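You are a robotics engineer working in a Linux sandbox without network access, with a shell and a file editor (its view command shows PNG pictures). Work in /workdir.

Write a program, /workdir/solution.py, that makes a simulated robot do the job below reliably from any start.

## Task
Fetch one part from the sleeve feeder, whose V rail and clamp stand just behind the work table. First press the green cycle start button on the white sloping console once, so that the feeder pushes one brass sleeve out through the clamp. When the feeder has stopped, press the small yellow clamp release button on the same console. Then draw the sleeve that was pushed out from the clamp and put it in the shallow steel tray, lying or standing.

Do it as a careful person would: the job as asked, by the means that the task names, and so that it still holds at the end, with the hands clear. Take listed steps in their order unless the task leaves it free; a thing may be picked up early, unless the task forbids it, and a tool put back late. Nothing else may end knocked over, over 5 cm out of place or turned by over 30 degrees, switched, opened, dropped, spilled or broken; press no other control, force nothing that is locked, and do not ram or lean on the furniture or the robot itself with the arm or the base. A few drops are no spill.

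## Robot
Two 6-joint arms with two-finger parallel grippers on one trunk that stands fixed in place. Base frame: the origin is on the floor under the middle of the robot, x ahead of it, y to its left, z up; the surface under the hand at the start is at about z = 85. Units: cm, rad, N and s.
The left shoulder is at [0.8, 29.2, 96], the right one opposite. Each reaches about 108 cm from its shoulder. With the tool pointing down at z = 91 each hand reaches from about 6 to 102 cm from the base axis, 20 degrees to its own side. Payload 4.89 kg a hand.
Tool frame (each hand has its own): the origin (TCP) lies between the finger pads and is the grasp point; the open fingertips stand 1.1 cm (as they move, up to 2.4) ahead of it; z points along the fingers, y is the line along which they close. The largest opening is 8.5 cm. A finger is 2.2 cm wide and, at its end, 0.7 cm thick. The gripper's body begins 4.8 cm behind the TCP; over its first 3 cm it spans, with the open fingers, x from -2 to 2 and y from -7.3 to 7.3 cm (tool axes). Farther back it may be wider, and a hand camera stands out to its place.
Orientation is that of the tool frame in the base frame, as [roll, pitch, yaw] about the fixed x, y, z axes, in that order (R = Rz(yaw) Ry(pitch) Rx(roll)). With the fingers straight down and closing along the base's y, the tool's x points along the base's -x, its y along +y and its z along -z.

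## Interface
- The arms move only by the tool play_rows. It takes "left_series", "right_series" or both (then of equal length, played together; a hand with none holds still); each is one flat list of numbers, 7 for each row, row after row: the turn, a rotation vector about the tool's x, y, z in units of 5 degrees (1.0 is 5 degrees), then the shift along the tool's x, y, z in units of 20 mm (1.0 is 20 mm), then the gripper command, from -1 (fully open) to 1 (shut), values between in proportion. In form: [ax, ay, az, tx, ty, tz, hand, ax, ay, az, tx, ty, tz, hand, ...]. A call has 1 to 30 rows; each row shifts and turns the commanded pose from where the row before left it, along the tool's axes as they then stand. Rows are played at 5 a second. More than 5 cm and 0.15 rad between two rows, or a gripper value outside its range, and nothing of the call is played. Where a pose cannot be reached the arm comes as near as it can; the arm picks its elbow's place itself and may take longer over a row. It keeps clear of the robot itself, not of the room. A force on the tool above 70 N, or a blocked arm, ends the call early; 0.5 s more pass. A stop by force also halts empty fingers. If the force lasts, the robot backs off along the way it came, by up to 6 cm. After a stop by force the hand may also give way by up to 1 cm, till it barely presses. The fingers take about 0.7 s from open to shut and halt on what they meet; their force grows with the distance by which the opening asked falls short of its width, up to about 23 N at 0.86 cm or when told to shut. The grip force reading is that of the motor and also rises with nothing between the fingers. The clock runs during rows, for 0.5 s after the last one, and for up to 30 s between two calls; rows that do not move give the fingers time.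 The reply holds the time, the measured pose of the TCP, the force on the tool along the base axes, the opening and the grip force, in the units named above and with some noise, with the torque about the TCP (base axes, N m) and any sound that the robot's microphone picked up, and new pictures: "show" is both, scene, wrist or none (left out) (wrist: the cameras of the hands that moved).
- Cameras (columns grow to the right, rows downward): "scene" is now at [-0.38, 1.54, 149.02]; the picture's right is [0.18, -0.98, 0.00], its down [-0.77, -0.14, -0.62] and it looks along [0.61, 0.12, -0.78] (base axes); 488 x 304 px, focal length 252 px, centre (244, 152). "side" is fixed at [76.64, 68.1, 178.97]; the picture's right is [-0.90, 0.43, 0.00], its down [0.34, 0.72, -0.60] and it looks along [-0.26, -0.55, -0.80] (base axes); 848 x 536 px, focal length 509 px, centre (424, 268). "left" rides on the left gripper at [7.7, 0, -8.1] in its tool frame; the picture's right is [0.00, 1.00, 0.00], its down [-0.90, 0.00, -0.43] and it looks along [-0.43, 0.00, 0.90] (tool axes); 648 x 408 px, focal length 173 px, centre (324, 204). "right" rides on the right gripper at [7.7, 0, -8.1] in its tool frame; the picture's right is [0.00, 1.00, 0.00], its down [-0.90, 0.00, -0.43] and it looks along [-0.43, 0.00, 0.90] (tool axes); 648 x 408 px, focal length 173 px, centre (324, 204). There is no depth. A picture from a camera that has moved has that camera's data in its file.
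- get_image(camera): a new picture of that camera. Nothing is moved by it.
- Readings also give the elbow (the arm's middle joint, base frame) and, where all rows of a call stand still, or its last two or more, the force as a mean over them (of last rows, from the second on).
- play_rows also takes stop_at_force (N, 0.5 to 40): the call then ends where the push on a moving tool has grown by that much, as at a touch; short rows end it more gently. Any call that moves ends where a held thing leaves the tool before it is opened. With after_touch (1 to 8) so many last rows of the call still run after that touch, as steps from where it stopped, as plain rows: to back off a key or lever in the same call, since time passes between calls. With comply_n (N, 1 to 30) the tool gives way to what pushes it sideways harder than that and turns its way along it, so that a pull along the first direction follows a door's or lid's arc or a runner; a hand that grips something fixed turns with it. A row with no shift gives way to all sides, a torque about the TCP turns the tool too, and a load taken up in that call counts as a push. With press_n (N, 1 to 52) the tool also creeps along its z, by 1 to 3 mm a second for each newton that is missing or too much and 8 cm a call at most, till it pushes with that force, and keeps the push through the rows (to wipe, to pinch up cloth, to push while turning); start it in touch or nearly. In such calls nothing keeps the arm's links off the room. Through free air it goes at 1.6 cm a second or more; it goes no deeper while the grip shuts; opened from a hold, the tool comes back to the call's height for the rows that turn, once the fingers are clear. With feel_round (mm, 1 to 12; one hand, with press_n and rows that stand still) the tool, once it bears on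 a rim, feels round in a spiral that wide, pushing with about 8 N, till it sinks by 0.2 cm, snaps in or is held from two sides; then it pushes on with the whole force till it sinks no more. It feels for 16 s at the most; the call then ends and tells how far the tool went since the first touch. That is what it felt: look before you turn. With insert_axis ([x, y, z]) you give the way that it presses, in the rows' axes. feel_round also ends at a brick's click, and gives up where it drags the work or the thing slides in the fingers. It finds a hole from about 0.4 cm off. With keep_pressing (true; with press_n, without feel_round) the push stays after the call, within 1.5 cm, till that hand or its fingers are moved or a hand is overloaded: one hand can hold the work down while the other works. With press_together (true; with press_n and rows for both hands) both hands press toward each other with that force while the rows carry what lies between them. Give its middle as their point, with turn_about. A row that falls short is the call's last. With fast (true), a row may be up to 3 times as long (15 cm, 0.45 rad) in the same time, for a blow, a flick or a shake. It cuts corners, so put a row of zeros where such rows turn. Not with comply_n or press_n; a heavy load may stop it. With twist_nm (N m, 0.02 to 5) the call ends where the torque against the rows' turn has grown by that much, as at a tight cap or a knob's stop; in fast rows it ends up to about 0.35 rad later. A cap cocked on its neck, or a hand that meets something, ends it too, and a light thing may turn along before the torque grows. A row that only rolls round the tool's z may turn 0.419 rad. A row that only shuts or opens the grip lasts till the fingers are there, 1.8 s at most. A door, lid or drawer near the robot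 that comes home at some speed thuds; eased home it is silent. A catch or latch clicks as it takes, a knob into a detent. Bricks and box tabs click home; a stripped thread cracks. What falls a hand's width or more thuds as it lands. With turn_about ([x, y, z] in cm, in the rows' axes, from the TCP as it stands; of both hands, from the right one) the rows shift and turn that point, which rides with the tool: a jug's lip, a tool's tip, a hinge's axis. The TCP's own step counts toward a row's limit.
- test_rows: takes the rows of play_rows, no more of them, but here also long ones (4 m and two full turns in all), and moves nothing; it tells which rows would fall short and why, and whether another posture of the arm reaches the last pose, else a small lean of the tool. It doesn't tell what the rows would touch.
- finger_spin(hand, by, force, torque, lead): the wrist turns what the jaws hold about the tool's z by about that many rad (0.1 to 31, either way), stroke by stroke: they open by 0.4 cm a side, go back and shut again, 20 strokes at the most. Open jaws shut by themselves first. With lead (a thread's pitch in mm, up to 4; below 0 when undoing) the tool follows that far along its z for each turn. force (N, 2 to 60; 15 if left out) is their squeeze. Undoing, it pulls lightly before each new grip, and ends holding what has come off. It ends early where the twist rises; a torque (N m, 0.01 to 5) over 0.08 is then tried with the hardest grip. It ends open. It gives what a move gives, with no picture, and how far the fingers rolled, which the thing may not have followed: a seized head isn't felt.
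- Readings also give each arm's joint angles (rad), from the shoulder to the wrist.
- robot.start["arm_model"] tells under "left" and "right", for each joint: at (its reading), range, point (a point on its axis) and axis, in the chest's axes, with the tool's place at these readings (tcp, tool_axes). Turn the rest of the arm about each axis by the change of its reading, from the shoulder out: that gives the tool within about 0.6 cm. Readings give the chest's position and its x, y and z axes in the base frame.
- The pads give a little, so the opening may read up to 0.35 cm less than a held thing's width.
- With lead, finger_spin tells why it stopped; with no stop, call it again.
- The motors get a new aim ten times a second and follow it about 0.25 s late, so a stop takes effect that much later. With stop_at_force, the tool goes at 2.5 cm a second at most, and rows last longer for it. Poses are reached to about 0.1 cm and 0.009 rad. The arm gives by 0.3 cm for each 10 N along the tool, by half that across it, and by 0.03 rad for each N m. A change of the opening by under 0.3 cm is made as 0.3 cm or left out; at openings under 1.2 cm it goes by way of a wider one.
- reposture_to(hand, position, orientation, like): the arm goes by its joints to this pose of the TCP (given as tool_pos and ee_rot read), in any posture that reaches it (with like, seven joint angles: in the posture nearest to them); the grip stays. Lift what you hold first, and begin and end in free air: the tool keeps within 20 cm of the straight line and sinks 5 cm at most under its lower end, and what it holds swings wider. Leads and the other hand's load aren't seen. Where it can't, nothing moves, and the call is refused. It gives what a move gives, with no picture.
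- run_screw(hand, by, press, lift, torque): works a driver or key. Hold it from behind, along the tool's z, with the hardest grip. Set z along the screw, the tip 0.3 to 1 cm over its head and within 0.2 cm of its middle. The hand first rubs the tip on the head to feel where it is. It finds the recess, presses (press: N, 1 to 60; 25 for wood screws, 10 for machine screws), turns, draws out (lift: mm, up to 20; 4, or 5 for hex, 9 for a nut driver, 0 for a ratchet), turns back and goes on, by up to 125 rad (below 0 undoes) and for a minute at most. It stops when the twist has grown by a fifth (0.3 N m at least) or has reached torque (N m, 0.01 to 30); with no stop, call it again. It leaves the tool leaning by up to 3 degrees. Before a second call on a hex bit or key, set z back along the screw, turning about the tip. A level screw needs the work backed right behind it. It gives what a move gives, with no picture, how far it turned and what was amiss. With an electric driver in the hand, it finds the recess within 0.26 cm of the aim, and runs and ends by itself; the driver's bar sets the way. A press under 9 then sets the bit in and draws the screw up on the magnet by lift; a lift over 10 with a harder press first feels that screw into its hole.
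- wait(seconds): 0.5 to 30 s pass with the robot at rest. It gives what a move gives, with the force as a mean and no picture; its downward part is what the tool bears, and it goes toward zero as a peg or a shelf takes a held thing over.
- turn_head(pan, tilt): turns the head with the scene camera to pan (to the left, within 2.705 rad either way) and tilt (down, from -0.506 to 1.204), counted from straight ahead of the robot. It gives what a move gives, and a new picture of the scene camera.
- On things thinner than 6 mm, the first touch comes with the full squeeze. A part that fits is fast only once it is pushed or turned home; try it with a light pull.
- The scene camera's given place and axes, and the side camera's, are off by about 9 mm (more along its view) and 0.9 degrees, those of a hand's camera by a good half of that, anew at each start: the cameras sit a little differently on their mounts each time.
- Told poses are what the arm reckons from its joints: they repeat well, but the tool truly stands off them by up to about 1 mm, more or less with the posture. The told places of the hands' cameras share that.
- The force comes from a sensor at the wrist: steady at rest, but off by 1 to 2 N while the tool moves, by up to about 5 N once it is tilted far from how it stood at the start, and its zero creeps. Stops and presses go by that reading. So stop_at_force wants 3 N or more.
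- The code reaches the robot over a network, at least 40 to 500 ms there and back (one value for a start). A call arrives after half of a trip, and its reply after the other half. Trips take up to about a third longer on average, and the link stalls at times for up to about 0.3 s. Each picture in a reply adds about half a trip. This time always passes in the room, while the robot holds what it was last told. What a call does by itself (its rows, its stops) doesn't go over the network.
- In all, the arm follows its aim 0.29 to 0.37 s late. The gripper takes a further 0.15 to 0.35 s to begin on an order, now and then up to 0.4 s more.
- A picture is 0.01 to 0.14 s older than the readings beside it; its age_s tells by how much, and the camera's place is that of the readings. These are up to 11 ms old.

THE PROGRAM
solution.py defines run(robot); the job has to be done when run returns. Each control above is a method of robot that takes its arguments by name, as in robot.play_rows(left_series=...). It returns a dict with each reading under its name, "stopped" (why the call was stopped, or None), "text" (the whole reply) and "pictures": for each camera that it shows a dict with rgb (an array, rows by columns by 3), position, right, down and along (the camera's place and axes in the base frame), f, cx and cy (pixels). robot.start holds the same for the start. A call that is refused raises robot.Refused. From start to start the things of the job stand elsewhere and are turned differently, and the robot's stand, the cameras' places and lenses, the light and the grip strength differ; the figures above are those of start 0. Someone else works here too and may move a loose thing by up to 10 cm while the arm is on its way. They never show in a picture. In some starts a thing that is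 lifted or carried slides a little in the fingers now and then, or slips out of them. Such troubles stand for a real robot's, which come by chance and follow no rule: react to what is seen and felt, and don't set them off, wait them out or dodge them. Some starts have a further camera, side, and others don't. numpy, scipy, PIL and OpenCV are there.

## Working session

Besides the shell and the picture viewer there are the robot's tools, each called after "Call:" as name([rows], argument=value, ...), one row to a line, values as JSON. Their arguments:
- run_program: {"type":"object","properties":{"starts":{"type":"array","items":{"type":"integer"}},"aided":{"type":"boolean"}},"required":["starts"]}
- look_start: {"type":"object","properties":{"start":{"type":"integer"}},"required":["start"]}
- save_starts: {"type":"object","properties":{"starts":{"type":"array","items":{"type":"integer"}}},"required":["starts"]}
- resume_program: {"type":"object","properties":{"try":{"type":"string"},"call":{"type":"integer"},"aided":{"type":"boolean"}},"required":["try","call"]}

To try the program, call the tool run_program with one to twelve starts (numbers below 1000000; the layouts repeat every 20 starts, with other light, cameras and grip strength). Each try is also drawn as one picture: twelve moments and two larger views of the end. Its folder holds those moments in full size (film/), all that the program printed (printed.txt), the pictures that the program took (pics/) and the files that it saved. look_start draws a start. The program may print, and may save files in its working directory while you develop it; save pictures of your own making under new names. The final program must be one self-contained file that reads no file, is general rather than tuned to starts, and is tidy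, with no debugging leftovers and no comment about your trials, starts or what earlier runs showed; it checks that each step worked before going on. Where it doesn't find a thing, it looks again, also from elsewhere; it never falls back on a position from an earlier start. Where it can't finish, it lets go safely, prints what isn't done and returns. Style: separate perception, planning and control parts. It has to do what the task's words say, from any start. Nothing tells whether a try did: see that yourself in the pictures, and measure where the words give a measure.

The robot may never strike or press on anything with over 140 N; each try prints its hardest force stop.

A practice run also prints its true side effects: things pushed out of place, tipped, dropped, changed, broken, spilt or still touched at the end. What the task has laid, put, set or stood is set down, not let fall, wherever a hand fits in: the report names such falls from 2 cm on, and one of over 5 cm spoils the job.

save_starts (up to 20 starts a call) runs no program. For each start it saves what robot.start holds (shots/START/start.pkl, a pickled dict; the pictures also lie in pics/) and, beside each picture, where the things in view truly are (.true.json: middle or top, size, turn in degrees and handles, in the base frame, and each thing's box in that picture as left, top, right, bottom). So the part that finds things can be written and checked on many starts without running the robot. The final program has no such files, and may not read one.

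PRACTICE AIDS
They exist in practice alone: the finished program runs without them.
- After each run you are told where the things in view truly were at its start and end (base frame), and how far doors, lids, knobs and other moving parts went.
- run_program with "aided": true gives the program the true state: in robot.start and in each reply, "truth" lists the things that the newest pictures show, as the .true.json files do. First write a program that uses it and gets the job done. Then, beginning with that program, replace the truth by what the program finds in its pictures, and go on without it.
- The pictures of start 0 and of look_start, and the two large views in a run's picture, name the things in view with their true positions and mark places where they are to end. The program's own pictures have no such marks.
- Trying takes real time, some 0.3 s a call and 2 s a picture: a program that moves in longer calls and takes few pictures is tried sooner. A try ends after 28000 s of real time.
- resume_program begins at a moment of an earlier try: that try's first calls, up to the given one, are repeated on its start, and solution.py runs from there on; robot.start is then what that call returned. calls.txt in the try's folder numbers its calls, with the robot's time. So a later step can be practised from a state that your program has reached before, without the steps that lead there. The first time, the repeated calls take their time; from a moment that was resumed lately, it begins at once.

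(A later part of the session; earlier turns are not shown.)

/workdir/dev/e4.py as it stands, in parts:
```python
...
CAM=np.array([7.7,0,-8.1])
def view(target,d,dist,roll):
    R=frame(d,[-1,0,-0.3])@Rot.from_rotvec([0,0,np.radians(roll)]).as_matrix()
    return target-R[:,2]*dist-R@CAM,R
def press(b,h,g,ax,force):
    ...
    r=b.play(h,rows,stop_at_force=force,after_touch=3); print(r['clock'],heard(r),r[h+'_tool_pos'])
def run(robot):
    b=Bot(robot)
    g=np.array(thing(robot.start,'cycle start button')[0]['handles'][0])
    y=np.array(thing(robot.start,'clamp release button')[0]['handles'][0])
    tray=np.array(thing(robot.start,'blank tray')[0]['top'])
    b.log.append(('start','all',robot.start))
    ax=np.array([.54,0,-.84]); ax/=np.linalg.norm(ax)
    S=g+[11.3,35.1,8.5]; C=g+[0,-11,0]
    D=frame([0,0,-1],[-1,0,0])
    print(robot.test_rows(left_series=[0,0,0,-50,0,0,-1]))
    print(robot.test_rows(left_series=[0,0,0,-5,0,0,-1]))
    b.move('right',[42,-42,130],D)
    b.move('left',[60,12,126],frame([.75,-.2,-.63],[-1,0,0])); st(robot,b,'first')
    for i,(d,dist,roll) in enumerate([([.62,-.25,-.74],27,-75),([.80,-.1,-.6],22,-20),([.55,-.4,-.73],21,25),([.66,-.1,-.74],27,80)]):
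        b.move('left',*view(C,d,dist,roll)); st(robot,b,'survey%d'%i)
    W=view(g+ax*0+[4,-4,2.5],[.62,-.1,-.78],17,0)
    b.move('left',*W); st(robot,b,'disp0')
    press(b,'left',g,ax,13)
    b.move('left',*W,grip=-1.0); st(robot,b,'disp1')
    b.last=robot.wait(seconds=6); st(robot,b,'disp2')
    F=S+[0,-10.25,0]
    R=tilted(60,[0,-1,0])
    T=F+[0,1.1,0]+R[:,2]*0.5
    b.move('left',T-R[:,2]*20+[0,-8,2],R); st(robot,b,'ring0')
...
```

View /workdir/dev/s.png

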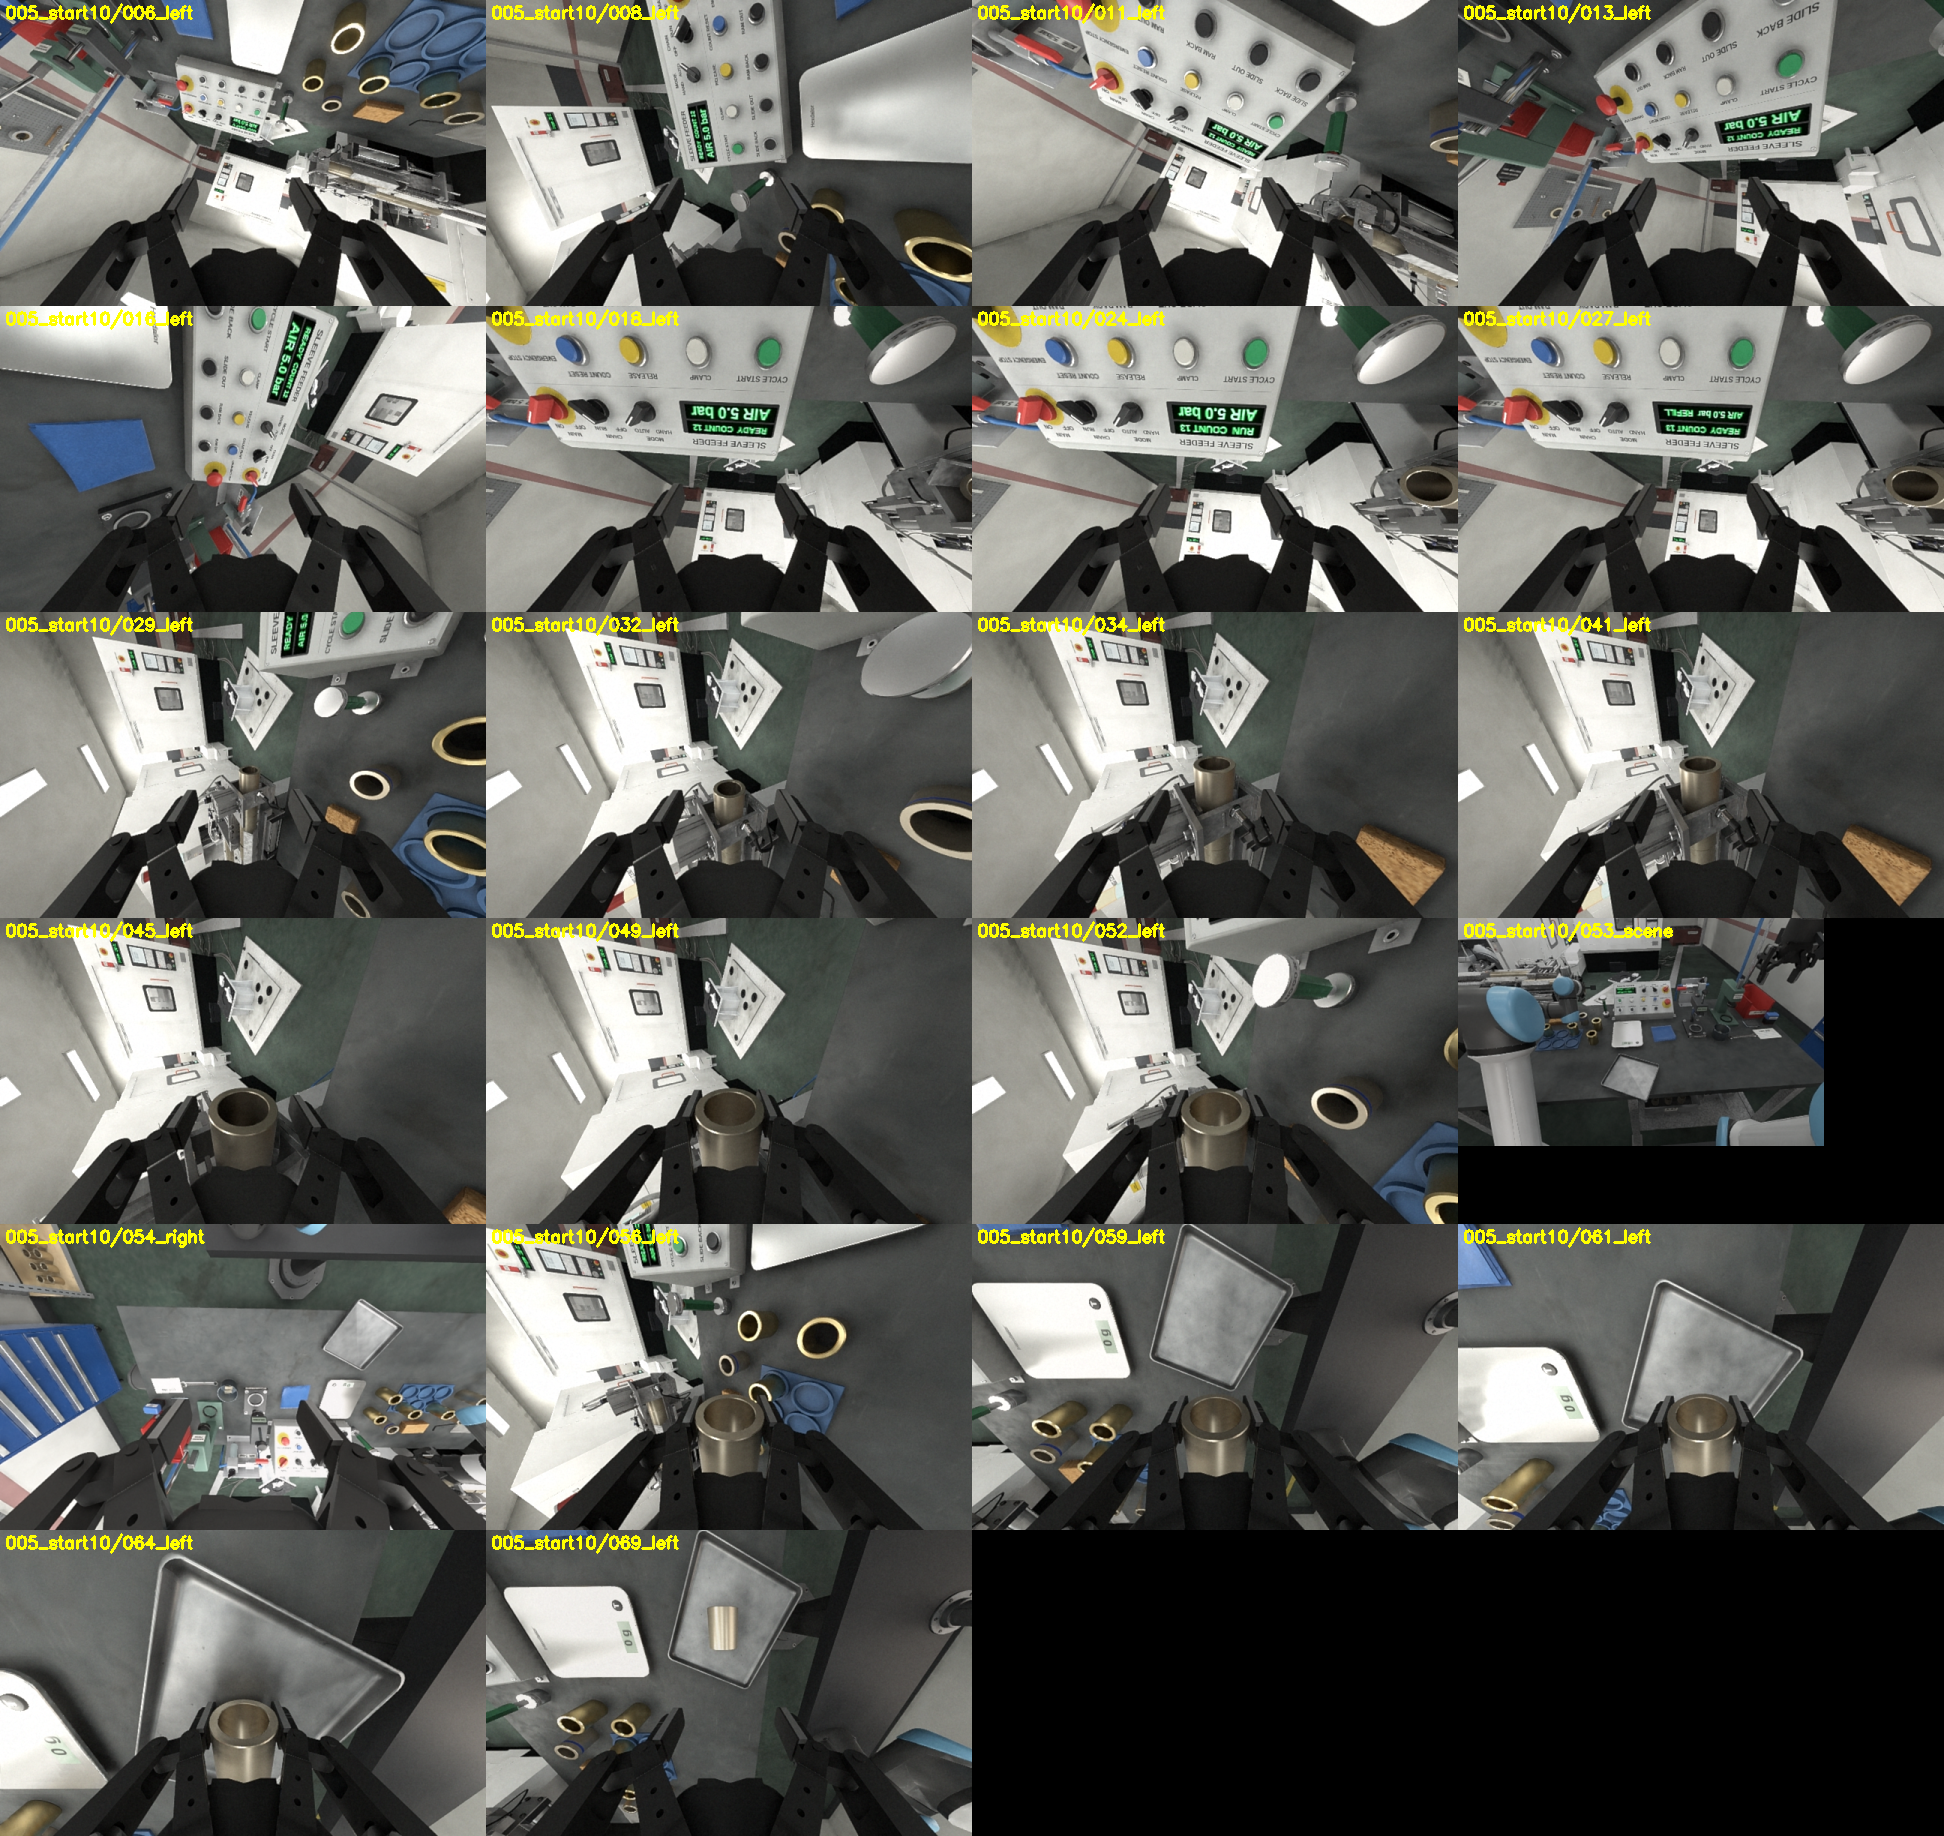

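```bash
cd /workdir; python3 - <<'E'
s=open('dev/e4.py').read()
s=s.replace("    print(robot.test_rows(left_series=[0,0,0,-50,0,0,-1]))\n    print(robot.test_rows(left_series=[0,0,0,-5,0,0,-1]))\n","")
s=s.replace("    return target-R[:,2]*dist-R@CAM,R","    ray=R@np.array([-0.17,0,0.985])\n    return target-ray*dist-R@CAM,R")
s=s.replace("[([.62,-.25,-.74],27,-75),([.80,-.1,-.6],22,-20),([.55,-.4,-.73],21,25),([.66,-.1,-.74],27,80)]","[([.62,-.1,-.74],27,-80),([.72,-.1,-.68],21,-20),([.5,-.3,-.8],21,25),([.62,-.25,-.74],27,85)]")
s=s.replace("W=view(g+ax*0+[4,-4,2.5],[.62,-.1,-.78],17,0)","W=view(g+[4,-3,2.5],[.6,-.1,-.8],19,0)")
s=s.replace("def run(robot):\n","import builtins\nOUT=open('out.txt','w')\ndef print(*a): builtins.print(*a,file=OUT,flush=True)\ndef run(robot):\n")
open('dev/e5.py','w').write(s)
E
cat dev/base.py dev/e5.py > solution.py
```

```text
(no output)
```

Call:
run_program(starts=[20,21,23,25,26,27,28,29,31,32,34,38], aided=true)

```text
start 20: the program ran to its end; ended at 104 s after 52 calls; force stops 0; side effects: none; picture: runs/006_start20/film.png
truly, at the start (base frame, cm): cycle start button middle [82.5, 3.2, 95.8], slid to -0.0 (shut 0.0, open 0.4); clamp release button middle [82.5, -12.0, 95.8], slid to -0.0 (shut 0.0, open 0.4); brass sleeve middle [93.5, 38.3, 104.8], turned -180.0 degrees; blank tray top [33.5, 27.1, 85.4], turned 91.0 degrees; gauge plunger middle [61.0, -41.0, 105.2], slid to -0.0 (shut 0.0, open 5.2)
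truly, at the end (base frame, cm): cycle start button middle [82.5, 3.2, 95.8], slid to -0.0 (shut 0.0, open 0.4); clamp release button middle [82.5, -12.0, 95.8], slid to -0.0 (shut 0.0, open 0.4); brass sleeve middle [33.6, 27.6, 88.1], turned 179.0 degrees; blank tray top [33.5, 27.1, 85.4], turned 91.0 degrees; steel tray middle [33.5, 27.1, 86.1], turned 91.0 degrees; gauge plunger middle [61.0, -41.0, 105.2], slid to -0.0 (shut 0.0, open 5.2); turned brass sleeve middle [57.0, 18.0, 88.3], turned 20.0 degrees; pocket tray middle [60.5, 37.5, 85.8], turned -90.0 degrees; turned brass sleeve middle [64.4, 30.0, 88.9], turned -27.0 degrees; turned brass sleeve middle [64.4, 45.0, 88.9], turned -74.0 degrees; brass sleeve middle [57.5, 56.0, 88.3], turned 145.0 degrees; press lever middle [70.7, -67.6, 114.8], turned to -0.0 degrees (shut 0.0, open 80.0); turned brass sleeve middle [68.5, 17.0, 88.3], turned 67.0 degrees; press ram middle [69.0, -63.0, 103.0], slid to 0.0 (shut 0.0, open 3.6); brass sleeve middle [68.0, 55.5, 88.3], turned -168.0 degrees
truly, parts that move: cycle start button slides from 0 (shut) to 4 (open) mm: -0 at the start, -0 to -0 on the way, -0 at the end; clamp release button slides from 0 (shut) to 4 (open) mm: -0 at the start, -0 to -0 on the way, -0 at the end; gauge plunger slides from 0 (shut) to 52 (open) mm: -0 at the start, -0 to -0 on the way, -0 at the end; press lever turns from 0 (shut) to 80 (open) degrees: -0 at the start, -0 to -0 on the way, -0 at the end; press ram slides from 0 (shut) to 36 (open) mm: 0 at the start, 0 to 0 on the way, 0 at the end; slide back button slides from 0 (shut) to 4 (open) mm: -0 at the start, -0 to -0 on the way, -0 at the end; clamp button slides from 0 (shut) to 4 (open) mm: -0 at the start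, -0 to -0 on the way, -0 at the end; slide out button slides from 0 (shut) to 4 (open) mm: -0 at the start, -0 to -0 on the way, -0 at the end

start 21: the program ran to its end; ended at 81 s after 52 calls; force stops 0; side effects: none; picture: runs/006_start21/film.png
truly, at the start (base frame, cm): cycle start button middle [87.5, 3.2, 95.8], slid to -0.0 (shut 0.0, open 0.4); clamp release button middle [87.5, -12.0, 95.8], slid to -0.0 (shut 0.0, open 0.4); brass sleeve middle [98.5, 38.3, 104.8], turned 180.0 degrees; blank tray top [39.3, 10.9, 85.4], turned -62.0 degrees; steel tray middle [39.3, 10.9, 86.1], turned -62.0 degrees; turned brass sleeve middle [62.0, 18.0, 88.3], turned 20.0 degrees; turned brass sleeve middle [69.4, 30.0, 88.9], turned -27.0 degrees; parts scale tare button middle [57.9, -6.5, 86.9], slid to -0.0 (shut 0.0, open 0.2); turned brass sleeve middle [73.5, 17.0, 88.3], turned 67.0 degrees
truly, at the end (base frame, cm): cycle start button middle [87.5, 3.2, 95.8], slid to -0.0 (shut 0.0, open 0.4); clamp release button middle [87.5, -12.0, 95.8], slid to -0.0 (shut 0.0, open 0.4); brass sleeve middle [39.4, 10.7, 88.1], turned -180.0 degrees; blank tray top [39.3, 10.9, 85.4], turned -62.0 degrees; steel tray middle [39.3, 10.9, 86.1], turned -62.0 degrees; turned brass sleeve middle [62.0, 18.0, 88.3], turned 20.0 degrees; gauge plunger middle [66.0, -41.0, 105.2], slid to -0.0 (shut 0.0, open 5.2); parts scale tare button middle [57.9, -6.5, 86.9], slid to -0.0 (shut 0.0, open 0.2); turned brass sleeve middle [69.4, 30.0, 88.9], turned -27.0 degrees; turned brass sleeve middle [73.5, 17.0, 88.3], turned 67.0 degrees; pocket tray middle [65.5, 37.5, 85.8], turned -90.0 degrees; parts scale middle [66.5, -1.0, 85.9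], turned -90.0 degrees; turned brass sleeve middle [69.4, 45.0, 88.9], turned -74.0 degrees; press lever middle [75.7, -67.6, 114.8], turned to -0.0 degrees (shut 0.0, open 80.0); blue-ringed brass sleeve middle [80.0, 26.5, 88.2], turned -121.0 degrees
truly, parts that move: cycle start button slides from 0 (shut) to 4 (open) mm: -0 at the start, -0 to -0 on the way, -0 at the end; clamp release button slides from 0 (shut) to 4 (open) mm: -0 at the start, -0 to -0 on the way, -0 at the end; parts scale tare button slides from 0 (shut) to 2 (open) mm: -0 at the start, -0 to -0 on the way, -0 at the end; gauge plunger slides from 0 (shut) to 52 (open) mm: -0 at the start, -0 to -0 on the way, -0 at the end; slide back button slides from 0 (shut) to 4 (open) mm: -0 at the start, -0 to -0 on the way, -0 at the end; slide out button slides from 0 (shut) to 4 (open) mm: -0 at the start, -0 to -0 on the way, -0 at the end; clamp button slides from 0 (shut) to 4 (open) mm: -0 at the start, -0 to -0 on the way, -0 at the end; ram back button slides from 0 (shut) to 4 (open) mm: -0 at the start, -0 to -0 on the way, -0 at the end

start 23: the program ran to its end; ended at 99 s after 52 calls; force stops 0; side effects: none; picture: runs/006_start23/film.png
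truly, at the start (base frame, cm): cycle start button middle [87.5, 3.2, 95.8], slid to -0.0 (shut 0.0, open 0.4); clamp release button middle [87.5, -12.0, 95.8], slid to -0.0 (shut 0.0, open 0.4); brass sleeve middle [98.5, 38.3, 104.8], turned -180.0 degrees; blank tray top [39.9, -5.6, 85.4], turned -18.0 degrees
truly, at the end (base frame, cm): cycle start button middle [87.5, 3.2, 95.8], slid to -0.0 (shut 0.0, open 0.4); clamp release button middle [87.5, -12.0, 95.8], slid to -0.0 (shut 0.0, open 0.4); brass sleeve middle [40.1, -5.2, 88.1], turned 179.0 degrees; blank tray top [39.9, -5.6, 85.4], turned -18.0 degrees; steel tray middle [39.9, -5.6, 86.1], turned -18.0 degrees; parts scale tare button middle [57.9, -6.5, 86.9], slid to -0.0 (shut 0.0, open 0.2); turned brass sleeve middle [62.0, 18.0, 88.3], turned 20.0 degrees; parts scale middle [66.5, -1.0, 85.9], turned -90.0 degrees; gauge plunger middle [66.0, -41.0, 105.2], slid to -0.0 (shut 0.0, open 5.2); cleaning cloth middle [66.0, -22.0, 85.3], its own corners [[59.3, -16.1, 85.1], [59.2, -16.7, 85.3], [59.6, -16.6, 85.4], [59.9, -16.2, 85.6]], 27% lying open; turned brass sleeve middle [73.5, 17.0, 88.3], turned 67.0 degrees; slide back button middle [82.0, 3.2, 92.2], slid to -0.0 (shut 0.0, open 0.4); turned brass sleeve middle [69.4, 30.0, 88.9], turned -27.0 degrees; slide out button middle [82.0, -4.4, 92.2], slid to -0.0 (shut 0.0, open 0.4)
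truly, parts that move: cycle start button slides from 0 (shut) to 4 (open) mm: -0 at the start, -0 to -0 on the way, -0 at the end; clamp release button slides from 0 (shut) to 4 (open) mm: -0 at the start, -0 to -0 on the way, -0 at the end; gauge plunger slides from 0 (shut) to 52 (open) mm: -0 at the start, -0 to -0 on the way, -0 at the end; press lever turns from 0 (shut) to 80 (open) degrees: -0 at the start, -0 to -0 on the way, -0 at the end; slide back button slides from 0 (shut) to 4 (open) mm: -0 at the start, -0 to -0 on the way, -0 at the end; parts scale tare button slides from 0 (shut) to 2 (open) mm: -0 at the start, -0 to -0 on the way, -0 at the end; slide out button slides from 0 (shut) to 4 (open) mm: -0 at the start, -0 to -0 on the way, -0 at the end; clamp button slides from 0 (shut) to 4 (open) mm: -0 at the start, -0 to -0 on the way, -0 at the end

start 25: the program ran to its end; ended at 99 s after 52 calls; force stops 0; side effects: none; picture: runs/006_start25/film.png
truly, at the start (base frame, cm): cycle start button middle [87.5, 3.2, 95.8], slid to -0.0 (shut 0.0, open 0.4); clamp release button middle [87.5, -12.0, 95.8], slid to -0.0 (shut 0.0, open 0.4); brass sleeve middle [98.5, 38.3, 104.8], turned 180.0 degrees; blank tray top [41.1, -6.5, 85.4], turned -114.0 degrees; gauge plunger middle [66.0, -41.0, 105.2], slid to -0.0 (shut 0.0, open 5.2); turned brass sleeve middle [62.0, 18.0, 88.3], turned 20.0 degrees; cleaning cloth middle [66.0, -22.0, 85.3], its own corners [[59.3, -16.1, 85.1], [59.2, -16.7, 85.3], [59.6, -16.6, 85.4], [59.9, -16.2, 85.6]], 27% lying open; parts scale tare button middle [57.9, -6.5, 86.9], slid to -0.0 (shut 0.0, open 0.2); steel tray middle [41.1, -6.5, 86.1], turned -114.0 degrees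; feeder emergency stop middle [83.3, -26.8, 95.9], slid to 0.0 (shut 0.0, open 0.8); offcut tin middle [61.0, -53.5, 88.0], turned -90.0 degrees; turned brass sleeve middle [69.4, 30.0, 88.9], turned -27.0 degrees; ram out button middle [82.0, -19.6, 92.2], slid to -0.0 (shut 0.0, open 0.4)
truly, at the end (base frame, cm): cycle start button middle [87.5, 3.2, 95.8], slid to -0.0 (shut 0.0, open 0.4); clamp release button middle [87.5, -12.0, 95.8], slid to -0.0 (shut 0.0, open 0.4); brass sleeve middle [40.6, -6.3, 88.1], turned 180.0 degrees; blank tray top [41.1, -6.5, 85.4], turned -114.0 degrees; steel tray middle [41.1, -6.5, 86.1], turned -114.0 degrees; parts scale tare button middle [57.9, -6.5, 86.9], slid to -0.0 (shut 0.0, open 0.2); parts scale middle [66.5, -1.0, 85.9], turned -90.0 degrees; turned brass sleeve middle [62.0, 18.0, 88.3], turned 20.0 degrees; gauge plunger middle [66.0, -41.0, 105.2], slid to -0.0 (shut 0.0, open 5.2); cleaning cloth middle [66.0, -22.0, 85.3], its own corners [[59.3, -16.1, 85.1], [59.2, -16.7, 85.3], [59.6, -16.6, 85.4], [59.9, -16.2, 85.6]], 27% lying open; turned brass sleeve middle [73.5, 17.0, 88.3], turned 67.0 degrees; slide back button middle [82.0, 3.2, 92.2], slid to -0.0 (shut 0.0, open 0.4); slide out button middle [82.0, -4.4, 92.2], slid to -0.0 (shut 0.0, open 0.4); turned brass sleeve middle [69.4, 30.0, 88.9], turned -27.0 degrees; ram back button middle [82.0, -12.0, 92.2], slid to -0.0 (shut 0.0, open 0.4)
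truly, parts that move: cycle start button slides from 0 (shut) to 4 (open) mm: -0 at the start, -0 to -0 on the way, -0 at the end; clamp release button slides from 0 (shut) to 4 (open) mm: -0 at the start, -0 to -0 on the way, -0 at the end; gauge plunger slides from 0 (shut) to 52 (open) mm: -0 at the start, -0 to -0 on the way, -0 at the end; parts scale tare button slides from 0 (shut) to 2 (open) mm: -0 at the start, -0 to -0 on the way, -0 at the end; feeder emergency stop slides from 0 (shut) to 8 (open) mm: 0 at the start, 0 to 0 on the way, 0 at the end; ram out button slides from 0 (shut) to 4 (open) mm: -0 at the start, -0 to -0 on the way, -0 at the end; slide back button slides from 0 (shut) to 4 (open) mm: -0 at the start, -0 to -0 on the way, -0 at the end; slide out button slides from 0 (shut) to 4 (open) mm: -0 at the start, -0 to -0 on the way, -0 at the end

start 26: the program ran to its end; ended at 88 s after 52 calls; force stops 0; side effects: none; picture: runs/006_start26/film.png
truly, at the start (base frame, cm): cycle start button middle [87.5, 3.2, 95.8], slid to -0.0 (shut 0.0, open 0.4); clamp release button middle [87.5, -12.0, 95.8], slid to -0.0 (shut 0.0, open 0.4); brass sleeve middle [98.5, 38.3, 104.8], turned -180.0 degrees; blank tray top [40.3, 13.6, 85.4], turned 176.0 degrees; turned brass sleeve middle [62.0, 18.0, 88.3], turned 20.0 degrees; turned brass sleeve middle [69.4, 30.0, 88.9], turned -27.0 degrees; steel tray middle [40.3, 13.6, 86.1], turned 176.0 degrees; turned brass sleeve middle [73.5, 17.0, 88.3], turned 67.0 degrees; pocket tray middle [65.5, 37.5, 85.8], turned -90.0 degrees; blue-ringed brass sleeve middle [80.0, 26.5, 88.2], turned -121.0 degrees; turned brass sleeve middle [69.4, 45.0, 88.9], turned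 -74.0 degrees; parts scale middle [66.5, -1.0, 85.9], turned -90.0 degrees; parts scale tare button middle [57.9, -6.5, 86.9], slid to -0.0 (shut 0.0, open 0.2)
truly, at the end (base frame, cm): cycle start button middle [87.5, 3.2, 95.8], slid to -0.0 (shut 0.0, open 0.4); clamp release button middle [87.5, -12.0, 95.8], slid to -0.0 (shut 0.0, open 0.4); brass sleeve middle [40.2, 13.6, 88.7], turned 110.0 degrees; blank tray top [40.3, 13.6, 85.4], turned 176.0 degrees; steel tray middle [40.3, 13.6, 86.1], turned 176.0 degrees; turned brass sleeve middle [62.0, 18.0, 88.3], turned 20.0 degrees; gauge plunger middle [66.0, -41.0, 105.2], slid to -0.0 (shut 0.0, open 5.2); turned brass sleeve middle [69.4, 30.0, 88.9], turned -27.0 degrees; pocket tray middle [65.5, 37.5, 85.8], turned -90.0 degrees; parts scale tare button middle [57.9, -6.5, 86.9], slid to -0.0 (shut 0.0, open 0.2); turned brass sleeve middle [73.5, 17.0, 88.3], turned 67.0 degrees; parts scale middle [66.5, -1.0, 85.9], turned -90.0 degrees; turned brass sleeve middle [69.4, 45.0, 88.9], turned -74.0 degrees; blue-ringed brass sleeve middle [80.0, 26.5, 88.2], turned -121.0 degrees; press lever middle [75.7, -67.6, 114.8], turned to -0.0 degrees (shut 0.0, open 80.0)
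truly, parts that move: cycle start button slides from 0 (shut) to 4 (open) mm: -0 at the start, -0 to -0 on the way, -0 at the end; clamp release button slides from 0 (shut) to 4 (open) mm: -0 at the start, -0 to -0 on the way, -0 at the end; parts scale tare button slides from 0 (shut) to 2 (open) mm: -0 at the start, -0 to -0 on the way, -0 at the end; gauge plunger slides from 0 (shut) to 52 (open) mm: -0 at the start, -0 to -0 on the way, -0 at the end; slide back button slides from 0 (shut) to 4 (open) mm: -0 at the start, -0 to -0 on the way, -0 at the end; slide out button slides from 0 (shut) to 4 (open) mm: -0 at the start, -0 to -0 on the way, -0 at the end; clamp button slides from 0 (shut) to 4 (open) mm: -0 at the start, -0 to -0 on the way, -0 at the end; ram back button slides from 0 (shut) to 4 (open) mm: -0 at the start, -0 to -0 on the way, -0 at the end

start 27: the program ran to its end; ended at 86 s after 52 calls; force stops 0; side effects: none; picture: runs/006_start27/film.png
truly, at the start (base frame, cm): cycle start button middle [92.5, 3.2, 95.8], slid to -0.0 (shut 0.0, open 0.4); clamp release button middle [92.5, -12.0, 95.8], slid to -0.0 (shut 0.0, open 0.4); brass sleeve middle [103.5, 38.3, 104.8], turned 180.0 degrees; blank tray top [44.2, 2.1, 85.4], turned -44.0 degrees; steel tray middle [44.2, 2.1, 86.1], turned -44.0 degrees; turned brass sleeve middle [67.0, 18.0, 88.3], turned 20.0 degrees; gauge plunger middle [71.0, -41.0, 105.2], slid to -0.0 (shut 0.0, open 5.2); parts scale tare button middle [62.9, -6.5, 86.9], slid to -0.0 (shut 0.0, open 0.2)
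truly, at the end (base frame, cm): cycle start button middle [92.5, 3.2, 95.8], slid to -0.0 (shut 0.0, open 0.4); clamp release button middle [92.5, -12.0, 95.8], slid to -0.0 (shut 0.0, open 0.4); brass sleeve middle [44.9, 2.2, 88.1], turned -179.0 degrees; blank tray top [44.2, 2.1, 85.4], turned -44.0 degrees; steel tray middle [44.2, 2.1, 86.1], turned -44.0 degrees; turned brass sleeve middle [67.0, 18.0, 88.3], turned 20.0 degrees; parts scale tare button middle [62.9, -6.5, 86.9], slid to -0.0 (shut 0.0, open 0.2); parts scale middle [71.5, -1.0, 85.9], turned -90.0 degrees; gauge plunger middle [71.0, -41.0, 105.2], slid to -0.0 (shut 0.0, open 5.2); turned brass sleeve middle [78.5, 17.0, 88.3], turned 67.0 degrees; turned brass sleeve middle [74.4, 30.0, 88.9], turned -27.0 degrees; pocket tray middle [70.5, 37.5, 85.8], turned -90.0 degrees
truly, parts that move: cycle start button slides from 0 (shut) to 4 (open) mm: -0 at the start, -0 to -0 on the way, -0 at the end; clamp release button slides from 0 (shut) to 4 (open) mm: -0 at the start, -0 to -0 on the way, -0 at the end; gauge plunger slides from 0 (shut) to 52 (open) mm: -0 at the start, -0 to -0 on the way, -0 at the end; parts scale tare button slides from 0 (shut) to 2 (open) mm: -0 at the start, -0 to -0 on the way, -0 at the end; slide back button slides from 0 (shut) to 4 (open) mm: -0 at the start, -0 to -0 on the way, -0 at the end; clamp button slides from 0 (shut) to 4 (open) mm: -0 at the start, -0 to -0 on the way, -0 at the end; slide out button slides from 0 (shut) to 4 (open) mm: -0 at the start, -0 to -0 on the way, -0 at the end; ram back button slides from 0 (shut) to 4 (open) mm: -0 at the start, -0 to -0 on the way, -0 at the end

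start 28: the program ran to its end; ended at 86 s after 52 calls; force stops 0; side effects: none; picture: runs/006_start28/film.png
truly, at the start (base frame, cm): cycle start button middle [87.5, 3.2, 95.8], slid to -0.0 (shut 0.0, open 0.4); clamp release button middle [87.5, -12.0, 95.8], slid to -0.0 (shut 0.0, open 0.4); brass sleeve middle [98.5, 38.3, 104.8], turned -180.0 degrees; blank tray top [36.7, 20.1, 85.4], turned -90.0 degrees; gauge plunger middle [66.0, -41.0, 105.2], slid to -0.0 (shut 0.0, open 5.2); cleaning cloth middle [66.0, -22.0, 85.3], its own corners [[59.3, -16.1, 85.1], [59.2, -16.7, 85.3], [59.6, -16.6, 85.4], [59.9, -16.2, 85.6]], 27% lying open; parts scale tare button middle [57.9, -6.5, 86.9], slid to -0.0 (shut 0.0, open 0.2); steel tray middle [36.7, 20.1, 86.1], turned -90.0 degrees; feeder emergency stop middle [83.3, -26.8, 95.9], slid to 0.0 (shut 0.0, open 0.8); turned brass sleeve middle [62.0, 18.0, 88.3], turned 20.0 degrees; ram out button middle [82.0, -19.6, 92.2], slid to -0.0 (shut 0.0, open 0.4)
truly, at the end (base frame, cm): cycle start button middle [87.5, 3.2, 95.8], slid to -0.0 (shut 0.0, open 0.4); clamp release button middle [87.5, -12.0, 95.8], slid to -0.0 (shut 0.0, open 0.4); brass sleeve middle [36.6, 20.4, 88.1], turned -180.0 degrees; blank tray top [36.7, 20.1, 85.4], turned -90.0 degrees; steel tray middle [36.7, 20.1, 86.1], turned -90.0 degrees; turned brass sleeve middle [62.0, 18.0, 88.3], turned 20.0 degrees; gauge plunger middle [66.0, -41.0, 105.2], slid to -0.0 (shut 0.0, open 5.2); pocket tray middle [65.5, 37.5, 85.8], turned -90.0 degrees; turned brass sleeve middle [69.4, 30.0, 88.9], turned -27.0 degrees; turned brass sleeve middle [69.4, 45.0, 88.9], turned -74.0 degrees; turned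 brass sleeve middle [73.5, 17.0, 88.3], turned 67.0 degrees; brass sleeve middle [62.5, 56.0, 88.3], turned 145.0 degrees; parts scale tare button middle [57.9, -6.5, 86.9], slid to -0.0 (shut 0.0, open 0.2); press lever middle [75.7, -67.6, 114.8], turned to -0.0 degrees (shut 0.0, open 80.0)
truly, parts that move: cycle start button slides from 0 (shut) to 4 (open) mm: -0 at the start, -0 to -0 on the way, -0 at the end; clamp release button slides from 0 (shut) to 4 (open) mm: -0 at the start, -0 to -0 on the way, -0 at the end; gauge plunger slides from 0 (shut) to 52 (open) mm: -0 at the start, -0 to -0 on the way, -0 at the end; parts scale tare button slides from 0 (shut) to 2 (open) mm: -0 at the start, -0 to -0 on the way, -0 at the end; feeder emergency stop slides from 0 (shut) to 8 (open) mm: 0 at the start, 0 to 0 on the way, 0 at the end; ram out button slides from 0 (shut) to 4 (open) mm: -0 at the start, -0 to -0 on the way, -0 at the end; press lever turns from 0 (shut) to 80 (open) degrees: -0 at the start, -0 to -0 on the way, -0 at the end; slide back button slides from 0 (shut) to 4 (open) mm: -0 at the start, -0 to -0 on the way, -0 at the end

start 29: the program ran to its end; ended at 108 s after 52 calls; force stops 0; side effects: none; picture: runs/006_start29/film.png
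truly, at the start (base frame, cm): cycle start button middle [82.5, 8.2, 95.8], slid to -0.0 (shut 0.0, open 0.4); clamp release button middle [82.5, -7.0, 95.8], slid to -0.0 (shut 0.0, open 0.4); brass sleeve middle [93.5, 43.3, 104.8], turned -180.0 degrees; blank tray top [36.8, 32.7, 85.4], turned 28.0 degrees; turned brass sleeve middle [64.4, 35.0, 88.9], turned -27.0 degrees; turned brass sleeve middle [57.0, 23.0, 88.3], turned 20.0 degrees; pocket tray middle [60.5, 42.5, 85.8], turned -90.0 degrees; turned brass sleeve middle [64.4, 50.0, 88.9], turned -74.0 degrees; turned brass sleeve middle [68.5, 22.0, 88.3], turned 67.0 degrees; blue-ringed brass sleeve middle [75.0, 31.5, 88.2], turned -121.0 degrees; steel tray middle [36.8, 32.7, 86.1], turned 28.0 degrees; gauge plunger middle [61.0, -36.0, 105.2], slid to -0.0 (shut 0.0, open 5.2); brass sleeve middle [57.5, 61.0, 88.3], turned 145.0 degrees; clamp pad middle [93.1, 41.1, 109.2], slid to 0.0 (shut 0.0, open 0.8); brass sleeve middle [68.0, 60.5, 88.3], turned -168.0 degrees; sanding block middle [77.5, 48.0, 86.5], turned -85.0 degrees
truly, at the end (base frame, cm): cycle start button middle [82.5, 8.2, 95.8], slid to -0.0 (shut 0.0, open 0.4); clamp release button middle [82.5, -7.0, 95.8], slid to -0.0 (shut 0.0, open 0.4); brass sleeve middle [36.8, 34.6, 88.7], turned 113.0 degrees; blank tray top [36.8, 32.7, 85.4], turned 28.0 degrees; steel tray middle [36.8, 32.7, 86.1], turned 28.0 degrees; pocket tray middle [60.5, 42.5, 85.8], turned -90.0 degrees; turned brass sleeve middle [57.0, 23.0, 88.3], turned 20.0 degrees; gauge plunger middle [61.0, -36.0, 105.2], slid to -0.0 (shut 0.0, open 5.2); turned brass sleeve middle [64.4, 35.0, 88.9], turned -27.0 degrees; turned brass sleeve middle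 [64.4, 50.0, 88.9], turned -74.0 degrees; brass sleeve middle [57.5, 61.0, 88.3], turned 145.0 degrees; press lever middle [70.7, -62.6, 114.8], turned to -0.0 degrees (shut 0.0, open 80.0); turned brass sleeve middle [68.5, 22.0, 88.3], turned 67.0 degrees; brass sleeve middle [68.0, 60.5, 88.3], turned -168.0 degrees; press ram middle [69.0, -58.0, 103.0], slid to 0.0 (shut 0.0, open 3.6); blue-ringed brass sleeve middle [75.0, 31.5, 88.2], turned -121.0 degrees
truly, parts that move: cycle start button slides from 0 (shut) to 4 (open) mm: -0 at the start, -0 to -0 on the way, -0 at the end; clamp release button slides from 0 (shut) to 4 (open) mm: -0 at the start, -0 to -0 on the way, -0 at the end; gauge plunger slides from 0 (shut) to 52 (open) mm: -0 at the start, -0 to -0 on the way, -0 at the end; clamp pad slides from 0 (shut) to 8 (open) mm: 0 at the start, 0 to 3.5 on the way, -0 at the end; press lever turns from 0 (shut) to 80 (open) degrees: -0 at the start, -0 to -0 on the way, -0 at the end; press ram slides from 0 (shut) to 36 (open) mm: 0 at the start, 0 to 0 on the way, 0 at the end; slide back button slides from 0 (shut) to 4 (open) mm: -0 at the start, -0 to -0 on the way, -0 at the end; clamp button slides from 0 (shut) to 4 (open) mm: -0 at the start, -0 to -0 on the way, -0 at the end

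start 31: the program ran to its end; ended at 88 s after 52 calls; force stops 0; side effects: none; picture: runs/006_start31/film.png
truly, at the start (base frame, cm): cycle start button middle [92.5, 8.2, 95.8], slid to -0.0 (shut 0.0, open 0.4); clamp release button middle [92.5, -7.0, 95.8], slid to -0.0 (shut 0.0, open 0.4); brass sleeve middle [103.5, 43.3, 104.8], turned 180.0 degrees; blank tray top [43.3, 31.6, 85.4], turned -13.0 degrees; turned brass sleeve middle [67.0, 23.0, 88.3], turned 20.0 degrees; steel tray middle [43.3, 31.6, 86.1], turned -13.0 degrees; turned brass sleeve middle [74.4, 35.0, 88.9], turned -27.0 degrees; pocket tray middle [70.5, 42.5, 85.8], turned -90.0 degrees; turned brass sleeve middle [78.5, 22.0, 88.3], turned 67.0 degrees
truly, at the end (base frame, cm): cycle start button middle [92.5, 8.2, 95.8], slid to -0.0 (shut 0.0, open 0.4); clamp release button middle [92.5, -7.0, 95.8], slid to -0.0 (shut 0.0, open 0.4); brass sleeve middle [43.4, 32.0, 88.1], turned -180.0 degrees; blank tray top [43.3, 31.6, 85.4], turned -13.0 degrees; steel tray middle [43.3, 31.6, 86.1], turned -13.0 degrees; turned brass sleeve middle [67.0, 23.0, 88.3], turned 20.0 degrees; pocket tray middle [70.5, 42.5, 85.8], turned -90.0 degrees; turned brass sleeve middle [74.4, 35.0, 88.9], turned -27.0 degrees; turned brass sleeve middle [74.4, 50.0, 88.9], turned -74.0 degrees; brass sleeve middle [67.5, 61.0, 88.3], turned 145.0 degrees; gauge plunger middle [71.0, -36.0, 105.2], slid to -0.0 (shut 0.0, open 5.2); turned brass sleeve middle [78.5, 22.0, 88.3], turned 67.0 degrees; brass sleeve middle [78.0, 60.5, 88.3], turned -168.0 degrees
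truly, parts that move: cycle start button slides from 0 (shut) to 4 (open) mm: -0 at the start, -0 to -0 on the way, -0 at the end; clamp release button slides from 0 (shut) to 4 (open) mm: -0 at the start, -0 to -0 on the way, -0 at the end; gauge plunger slides from 0 (shut) to 52 (open) mm: -0 at the start, -0 to -0 on the way, -0 at the end; parts scale tare button slides from 0 (shut) to 2 (open) mm: -0 at the start, -0 to -0 on the way, -0 at the end; slide back button slides from 0 (shut) to 4 (open) mm: -0 at the start, -0 to -0 on the way, -0 at the end; slide out button slides from 0 (shut) to 4 (open) mm: -0 at the start, -0 to -0 on the way, -0 at the end; clamp button slides from 0 (shut) to 4 (open) mm: -0 at the start, -0 to -0 on the way, -0 at the end; ram back button slides from 0 (shut) to 4 (open) mm: -0 at the start, -0 to -0 on the way, -0 at the end

start 32: the program ran to its end; ended at 81 s after 52 calls; force stops 0; side effects: none; picture: runs/006_start32/film.png
truly, at the start (base frame, cm): cycle start button middle [92.5, 3.2, 95.8], slid to -0.0 (shut 0.0, open 0.4); clamp release button middle [92.5, -12.0, 95.8], slid to -0.0 (shut 0.0, open 0.4); brass sleeve middle [103.5, 38.3, 104.8], turned 180.0 degrees; blank tray top [46.7, 9.0, 85.4], turned -171.0 degrees; gauge plunger middle [71.0, -41.0, 105.2], slid to -0.0 (shut 0.0, open 5.2)
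truly, at the end (base frame, cm): cycle start button middle [92.5, 3.2, 95.8], slid to -0.0 (shut 0.0, open 0.4); clamp release button middle [92.5, -12.0, 95.8], slid to -0.0 (shut 0.0, open 0.4); brass sleeve middle [45.5, 9.2, 88.1], turned -180.0 degrees; blank tray top [46.7, 9.0, 85.4], turned -171.0 degrees; steel tray middle [46.7, 9.0, 86.1], turned -171.0 degrees; turned brass sleeve middle [67.0, 18.0, 88.3], turned 20.0 degrees; parts scale tare button middle [62.9, -6.5, 86.9], slid to -0.0 (shut 0.0, open 0.2); turned brass sleeve middle [74.4, 30.0, 88.9], turned -27.0 degrees; parts scale middle [71.5, -1.0, 85.9], turned -90.0 degrees; turned brass sleeve middle [78.5, 17.0, 88.3], turned 67.0 degrees; pocket tray middle [70.5, 37.5, 85.8], turned -90.0 degrees; gauge plunger middle [71.0, -41.0, 105.2], slid to -0.0 (shut 0.0, open 5.2); blue-ringed brass sleeve middle [85.0, 26.5, 88.2], turned -121.0 degrees; turned brass sleeve middle [74.4, 45.0, 88.9], turned -74.0 degrees; slide back button middle [87.0, 3.2, 92.2], slid to -0.0 (shut 0.0, open 0.4)
truly, parts that move: cycle start button slides from 0 (shut) to 4 (open) mm: -0 at the start, -0 to -0 on the way, -0 at the end; clamp release button slides from 0 (shut) to 4 (open) mm: -0 at the start, -0 to -0 on the way, -0 at the end; gauge plunger slides from 0 (shut) to 52 (open) mm: -0 at the start, -0 to -0 on the way, -0 at the end; parts scale tare button slides from 0 (shut) to 2 (open) mm: -0 at the start, -0 to -0 on the way, -0 at the end; slide back button slides from 0 (shut) to 4 (open) mm: -0 at the start, -0 to -0 on the way, -0 at the end; clamp button slides from 0 (shut) to 4 (open) mm: -0 at the start, -0 to -0 on the way, -0 at the end; slide out button slides from 0 (shut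) to 4 (open) mm: -0 at the start, -0 to -0 on the way, -0 at the end; ram back button slides from 0 (shut) to 4 (open) mm: -0 at the start, -0 to -0 on the way, -0 at the end

start 34: the program ran to its end; ended at 88 s after 52 calls; force stops 0; side effects: none; picture: runs/006_start34/film.png
truly, at the start (base frame, cm): cycle start button middle [87.5, 3.2, 95.8], slid to -0.0 (shut 0.0, open 0.4); clamp release button middle [87.5, -12.0, 95.8], slid to -0.0 (shut 0.0, open 0.4); brass sleeve middle [98.5, 38.3, 104.8], turned -180.0 degrees; blank tray top [39.8, 28.6, 85.4], turned -127.0 degrees; steel tray middle [39.8, 28.6, 86.1], turned -127.0 degrees; turned brass sleeve middle [62.0, 18.0, 88.3], turned 20.0 degrees
truly, at the end (base frame, cm): cycle start button middle [87.5, 3.2, 95.8], slid to -0.0 (shut 0.0, open 0.4); clamp release button middle [87.5, -12.0, 95.8], slid to -0.0 (shut 0.0, open 0.4); brass sleeve middle [39.4, 28.8, 88.1], turned 180.0 degrees; blank tray top [39.8, 28.6, 85.4], turned -127.0 degrees; steel tray middle [39.8, 28.6, 86.1], turned -127.0 degrees; pocket tray middle [65.5, 37.5, 85.8], turned -90.0 degrees; turned brass sleeve middle [62.0, 18.0, 88.3], turned 20.0 degrees; turned brass sleeve middle [69.4, 30.0, 88.9], turned -27.0 degrees; gauge plunger middle [66.0, -41.0, 105.2], slid to -0.0 (shut 0.0, open 5.2); brass sleeve middle [62.5, 56.0, 88.3], turned 145.0 degrees; turned brass sleeve middle [69.4, 45.0, 88.9], turned -74.0 degrees; turned brass sleeve middle [73.5, 17.0, 88.3], turned 67.0 degrees; brass sleeve middle [73.0, 55.5, 88.3], turned -168.0 degrees; blue-ringed brass sleeve middle [80.0, 26.5, 88.2], turned -121.0 degrees; press lever middle [75.7, -67.6, 114.8],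 turned to -0.0 degrees (shut 0.0, open 80.0)
truly, parts that move: cycle start button slides from 0 (shut) to 4 (open) mm: -0 at the start, -0 to -0 on the way, -0 at the end; clamp release button slides from 0 (shut) to 4 (open) mm: -0 at the start, -0 to -0 on the way, -0 at the end; gauge plunger slides from 0 (shut) to 52 (open) mm: -0 at the start, -0 to -0 on the way, -0 at the end; press lever turns from 0 (shut) to 80 (open) degrees: -0 at the start, -0 to -0 on the way, -0 at the end; slide back button slides from 0 (shut) to 4 (open) mm: -0 at the start, -0 to -0 on the way, -0 at the end; parts scale tare button slides from 0 (shut) to 2 (open) mm: -0 at the start, -0 to -0 on the way, -0 at the end; slide out button slides from 0 (shut) to 4 (open) mm: -0 at the start, -0 to -0 on the way, -0 at the end; clamp button slides from 0 (shut) to 4 (open) mm: -0 at the start, -0 to -0 on the way, -0 at the end

start 38: the program ran to its end; ended at 83 s after 52 calls; force stops 0; side effects: none; picture: runs/006_start38/film.png
truly, at the start (base frame, cm): cycle start button middle [87.5, -1.8, 95.8], slid to -0.0 (shut 0.0, open 0.4); clamp release button middle [87.5, -17.0, 95.8], slid to -0.0 (shut 0.0, open 0.4); brass sleeve middle [98.5, 33.3, 104.8], turned -180.0 degrees; blank tray top [37.1, 23.6, 85.4], turned 81.0 degrees; steel tray middle [37.1, 23.6, 86.1], turned 81.0 degrees; turned brass sleeve middle [62.0, 13.0, 88.3], turned 20.0 degrees
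truly, at the end (base frame, cm): cycle start button middle [87.5, -1.8, 95.8], slid to -0.0 (shut 0.0, open 0.4); clamp release button middle [87.5, -17.0, 95.8], slid to -0.0 (shut 0.0, open 0.4); brass sleeve middle [37.8, 23.8, 88.1], turned 180.0 degrees; blank tray top [37.1, 23.6, 85.4], turned 81.0 degrees; steel tray middle [37.1, 23.6, 86.1], turned 81.0 degrees; gauge plunger middle [66.0, -46.0, 105.2], slid to -0.0 (shut 0.0, open 5.2); pocket tray middle [65.5, 32.5, 85.8], turned -90.0 degrees; turned brass sleeve middle [62.0, 13.0, 88.3], turned 20.0 degrees; turned brass sleeve middle [69.4, 25.0, 88.9], turned -27.0 degrees; brass sleeve middle [62.5, 51.0, 88.3], turned 145.0 degrees; turned brass sleeve middle [69.4, 40.0, 88.9], turned -74.0 degrees; turned brass sleeve middle [73.5, 12.0, 88.3], turned 67.0 degrees; brass sleeve middle [73.0, 50.5, 88.3], turned -168.0 degrees
truly, parts that move: cycle start button slides from 0 (shut) to 4 (open) mm: -0 at the start, -0 to -0 on the way, -0 at the end; clamp release button slides from 0 (shut) to 4 (open) mm: -0 at the start, -0 to -0 on the way, -0 at the end; gauge plunger slides from 0 (shut) to 52 (open) mm: -0 at the start, -0 to -0 on the way, -0 at the end; slide back button slides from 0 (shut) to 4 (open) mm: -0 at the start, -0 to -0 on the way, -0 at the end; clamp button slides from 0 (shut) to 4 (open) mm: -0 at the start, -0 to -0 on the way, -0 at the end; slide out button slides from 0 (shut) to 4 (open) mm: -0 at the start, -0 to -0 on the way, -0 at the end; ram back button slides from 0 (shut) to 4 (open) mm: -0 at the start, -0 to -0 on the way, -0 at the end; mode switch turns from 0 (shut) to 90 (open) degrees: 90 at the start, 90 to 90 on the way, 90 at the end
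```

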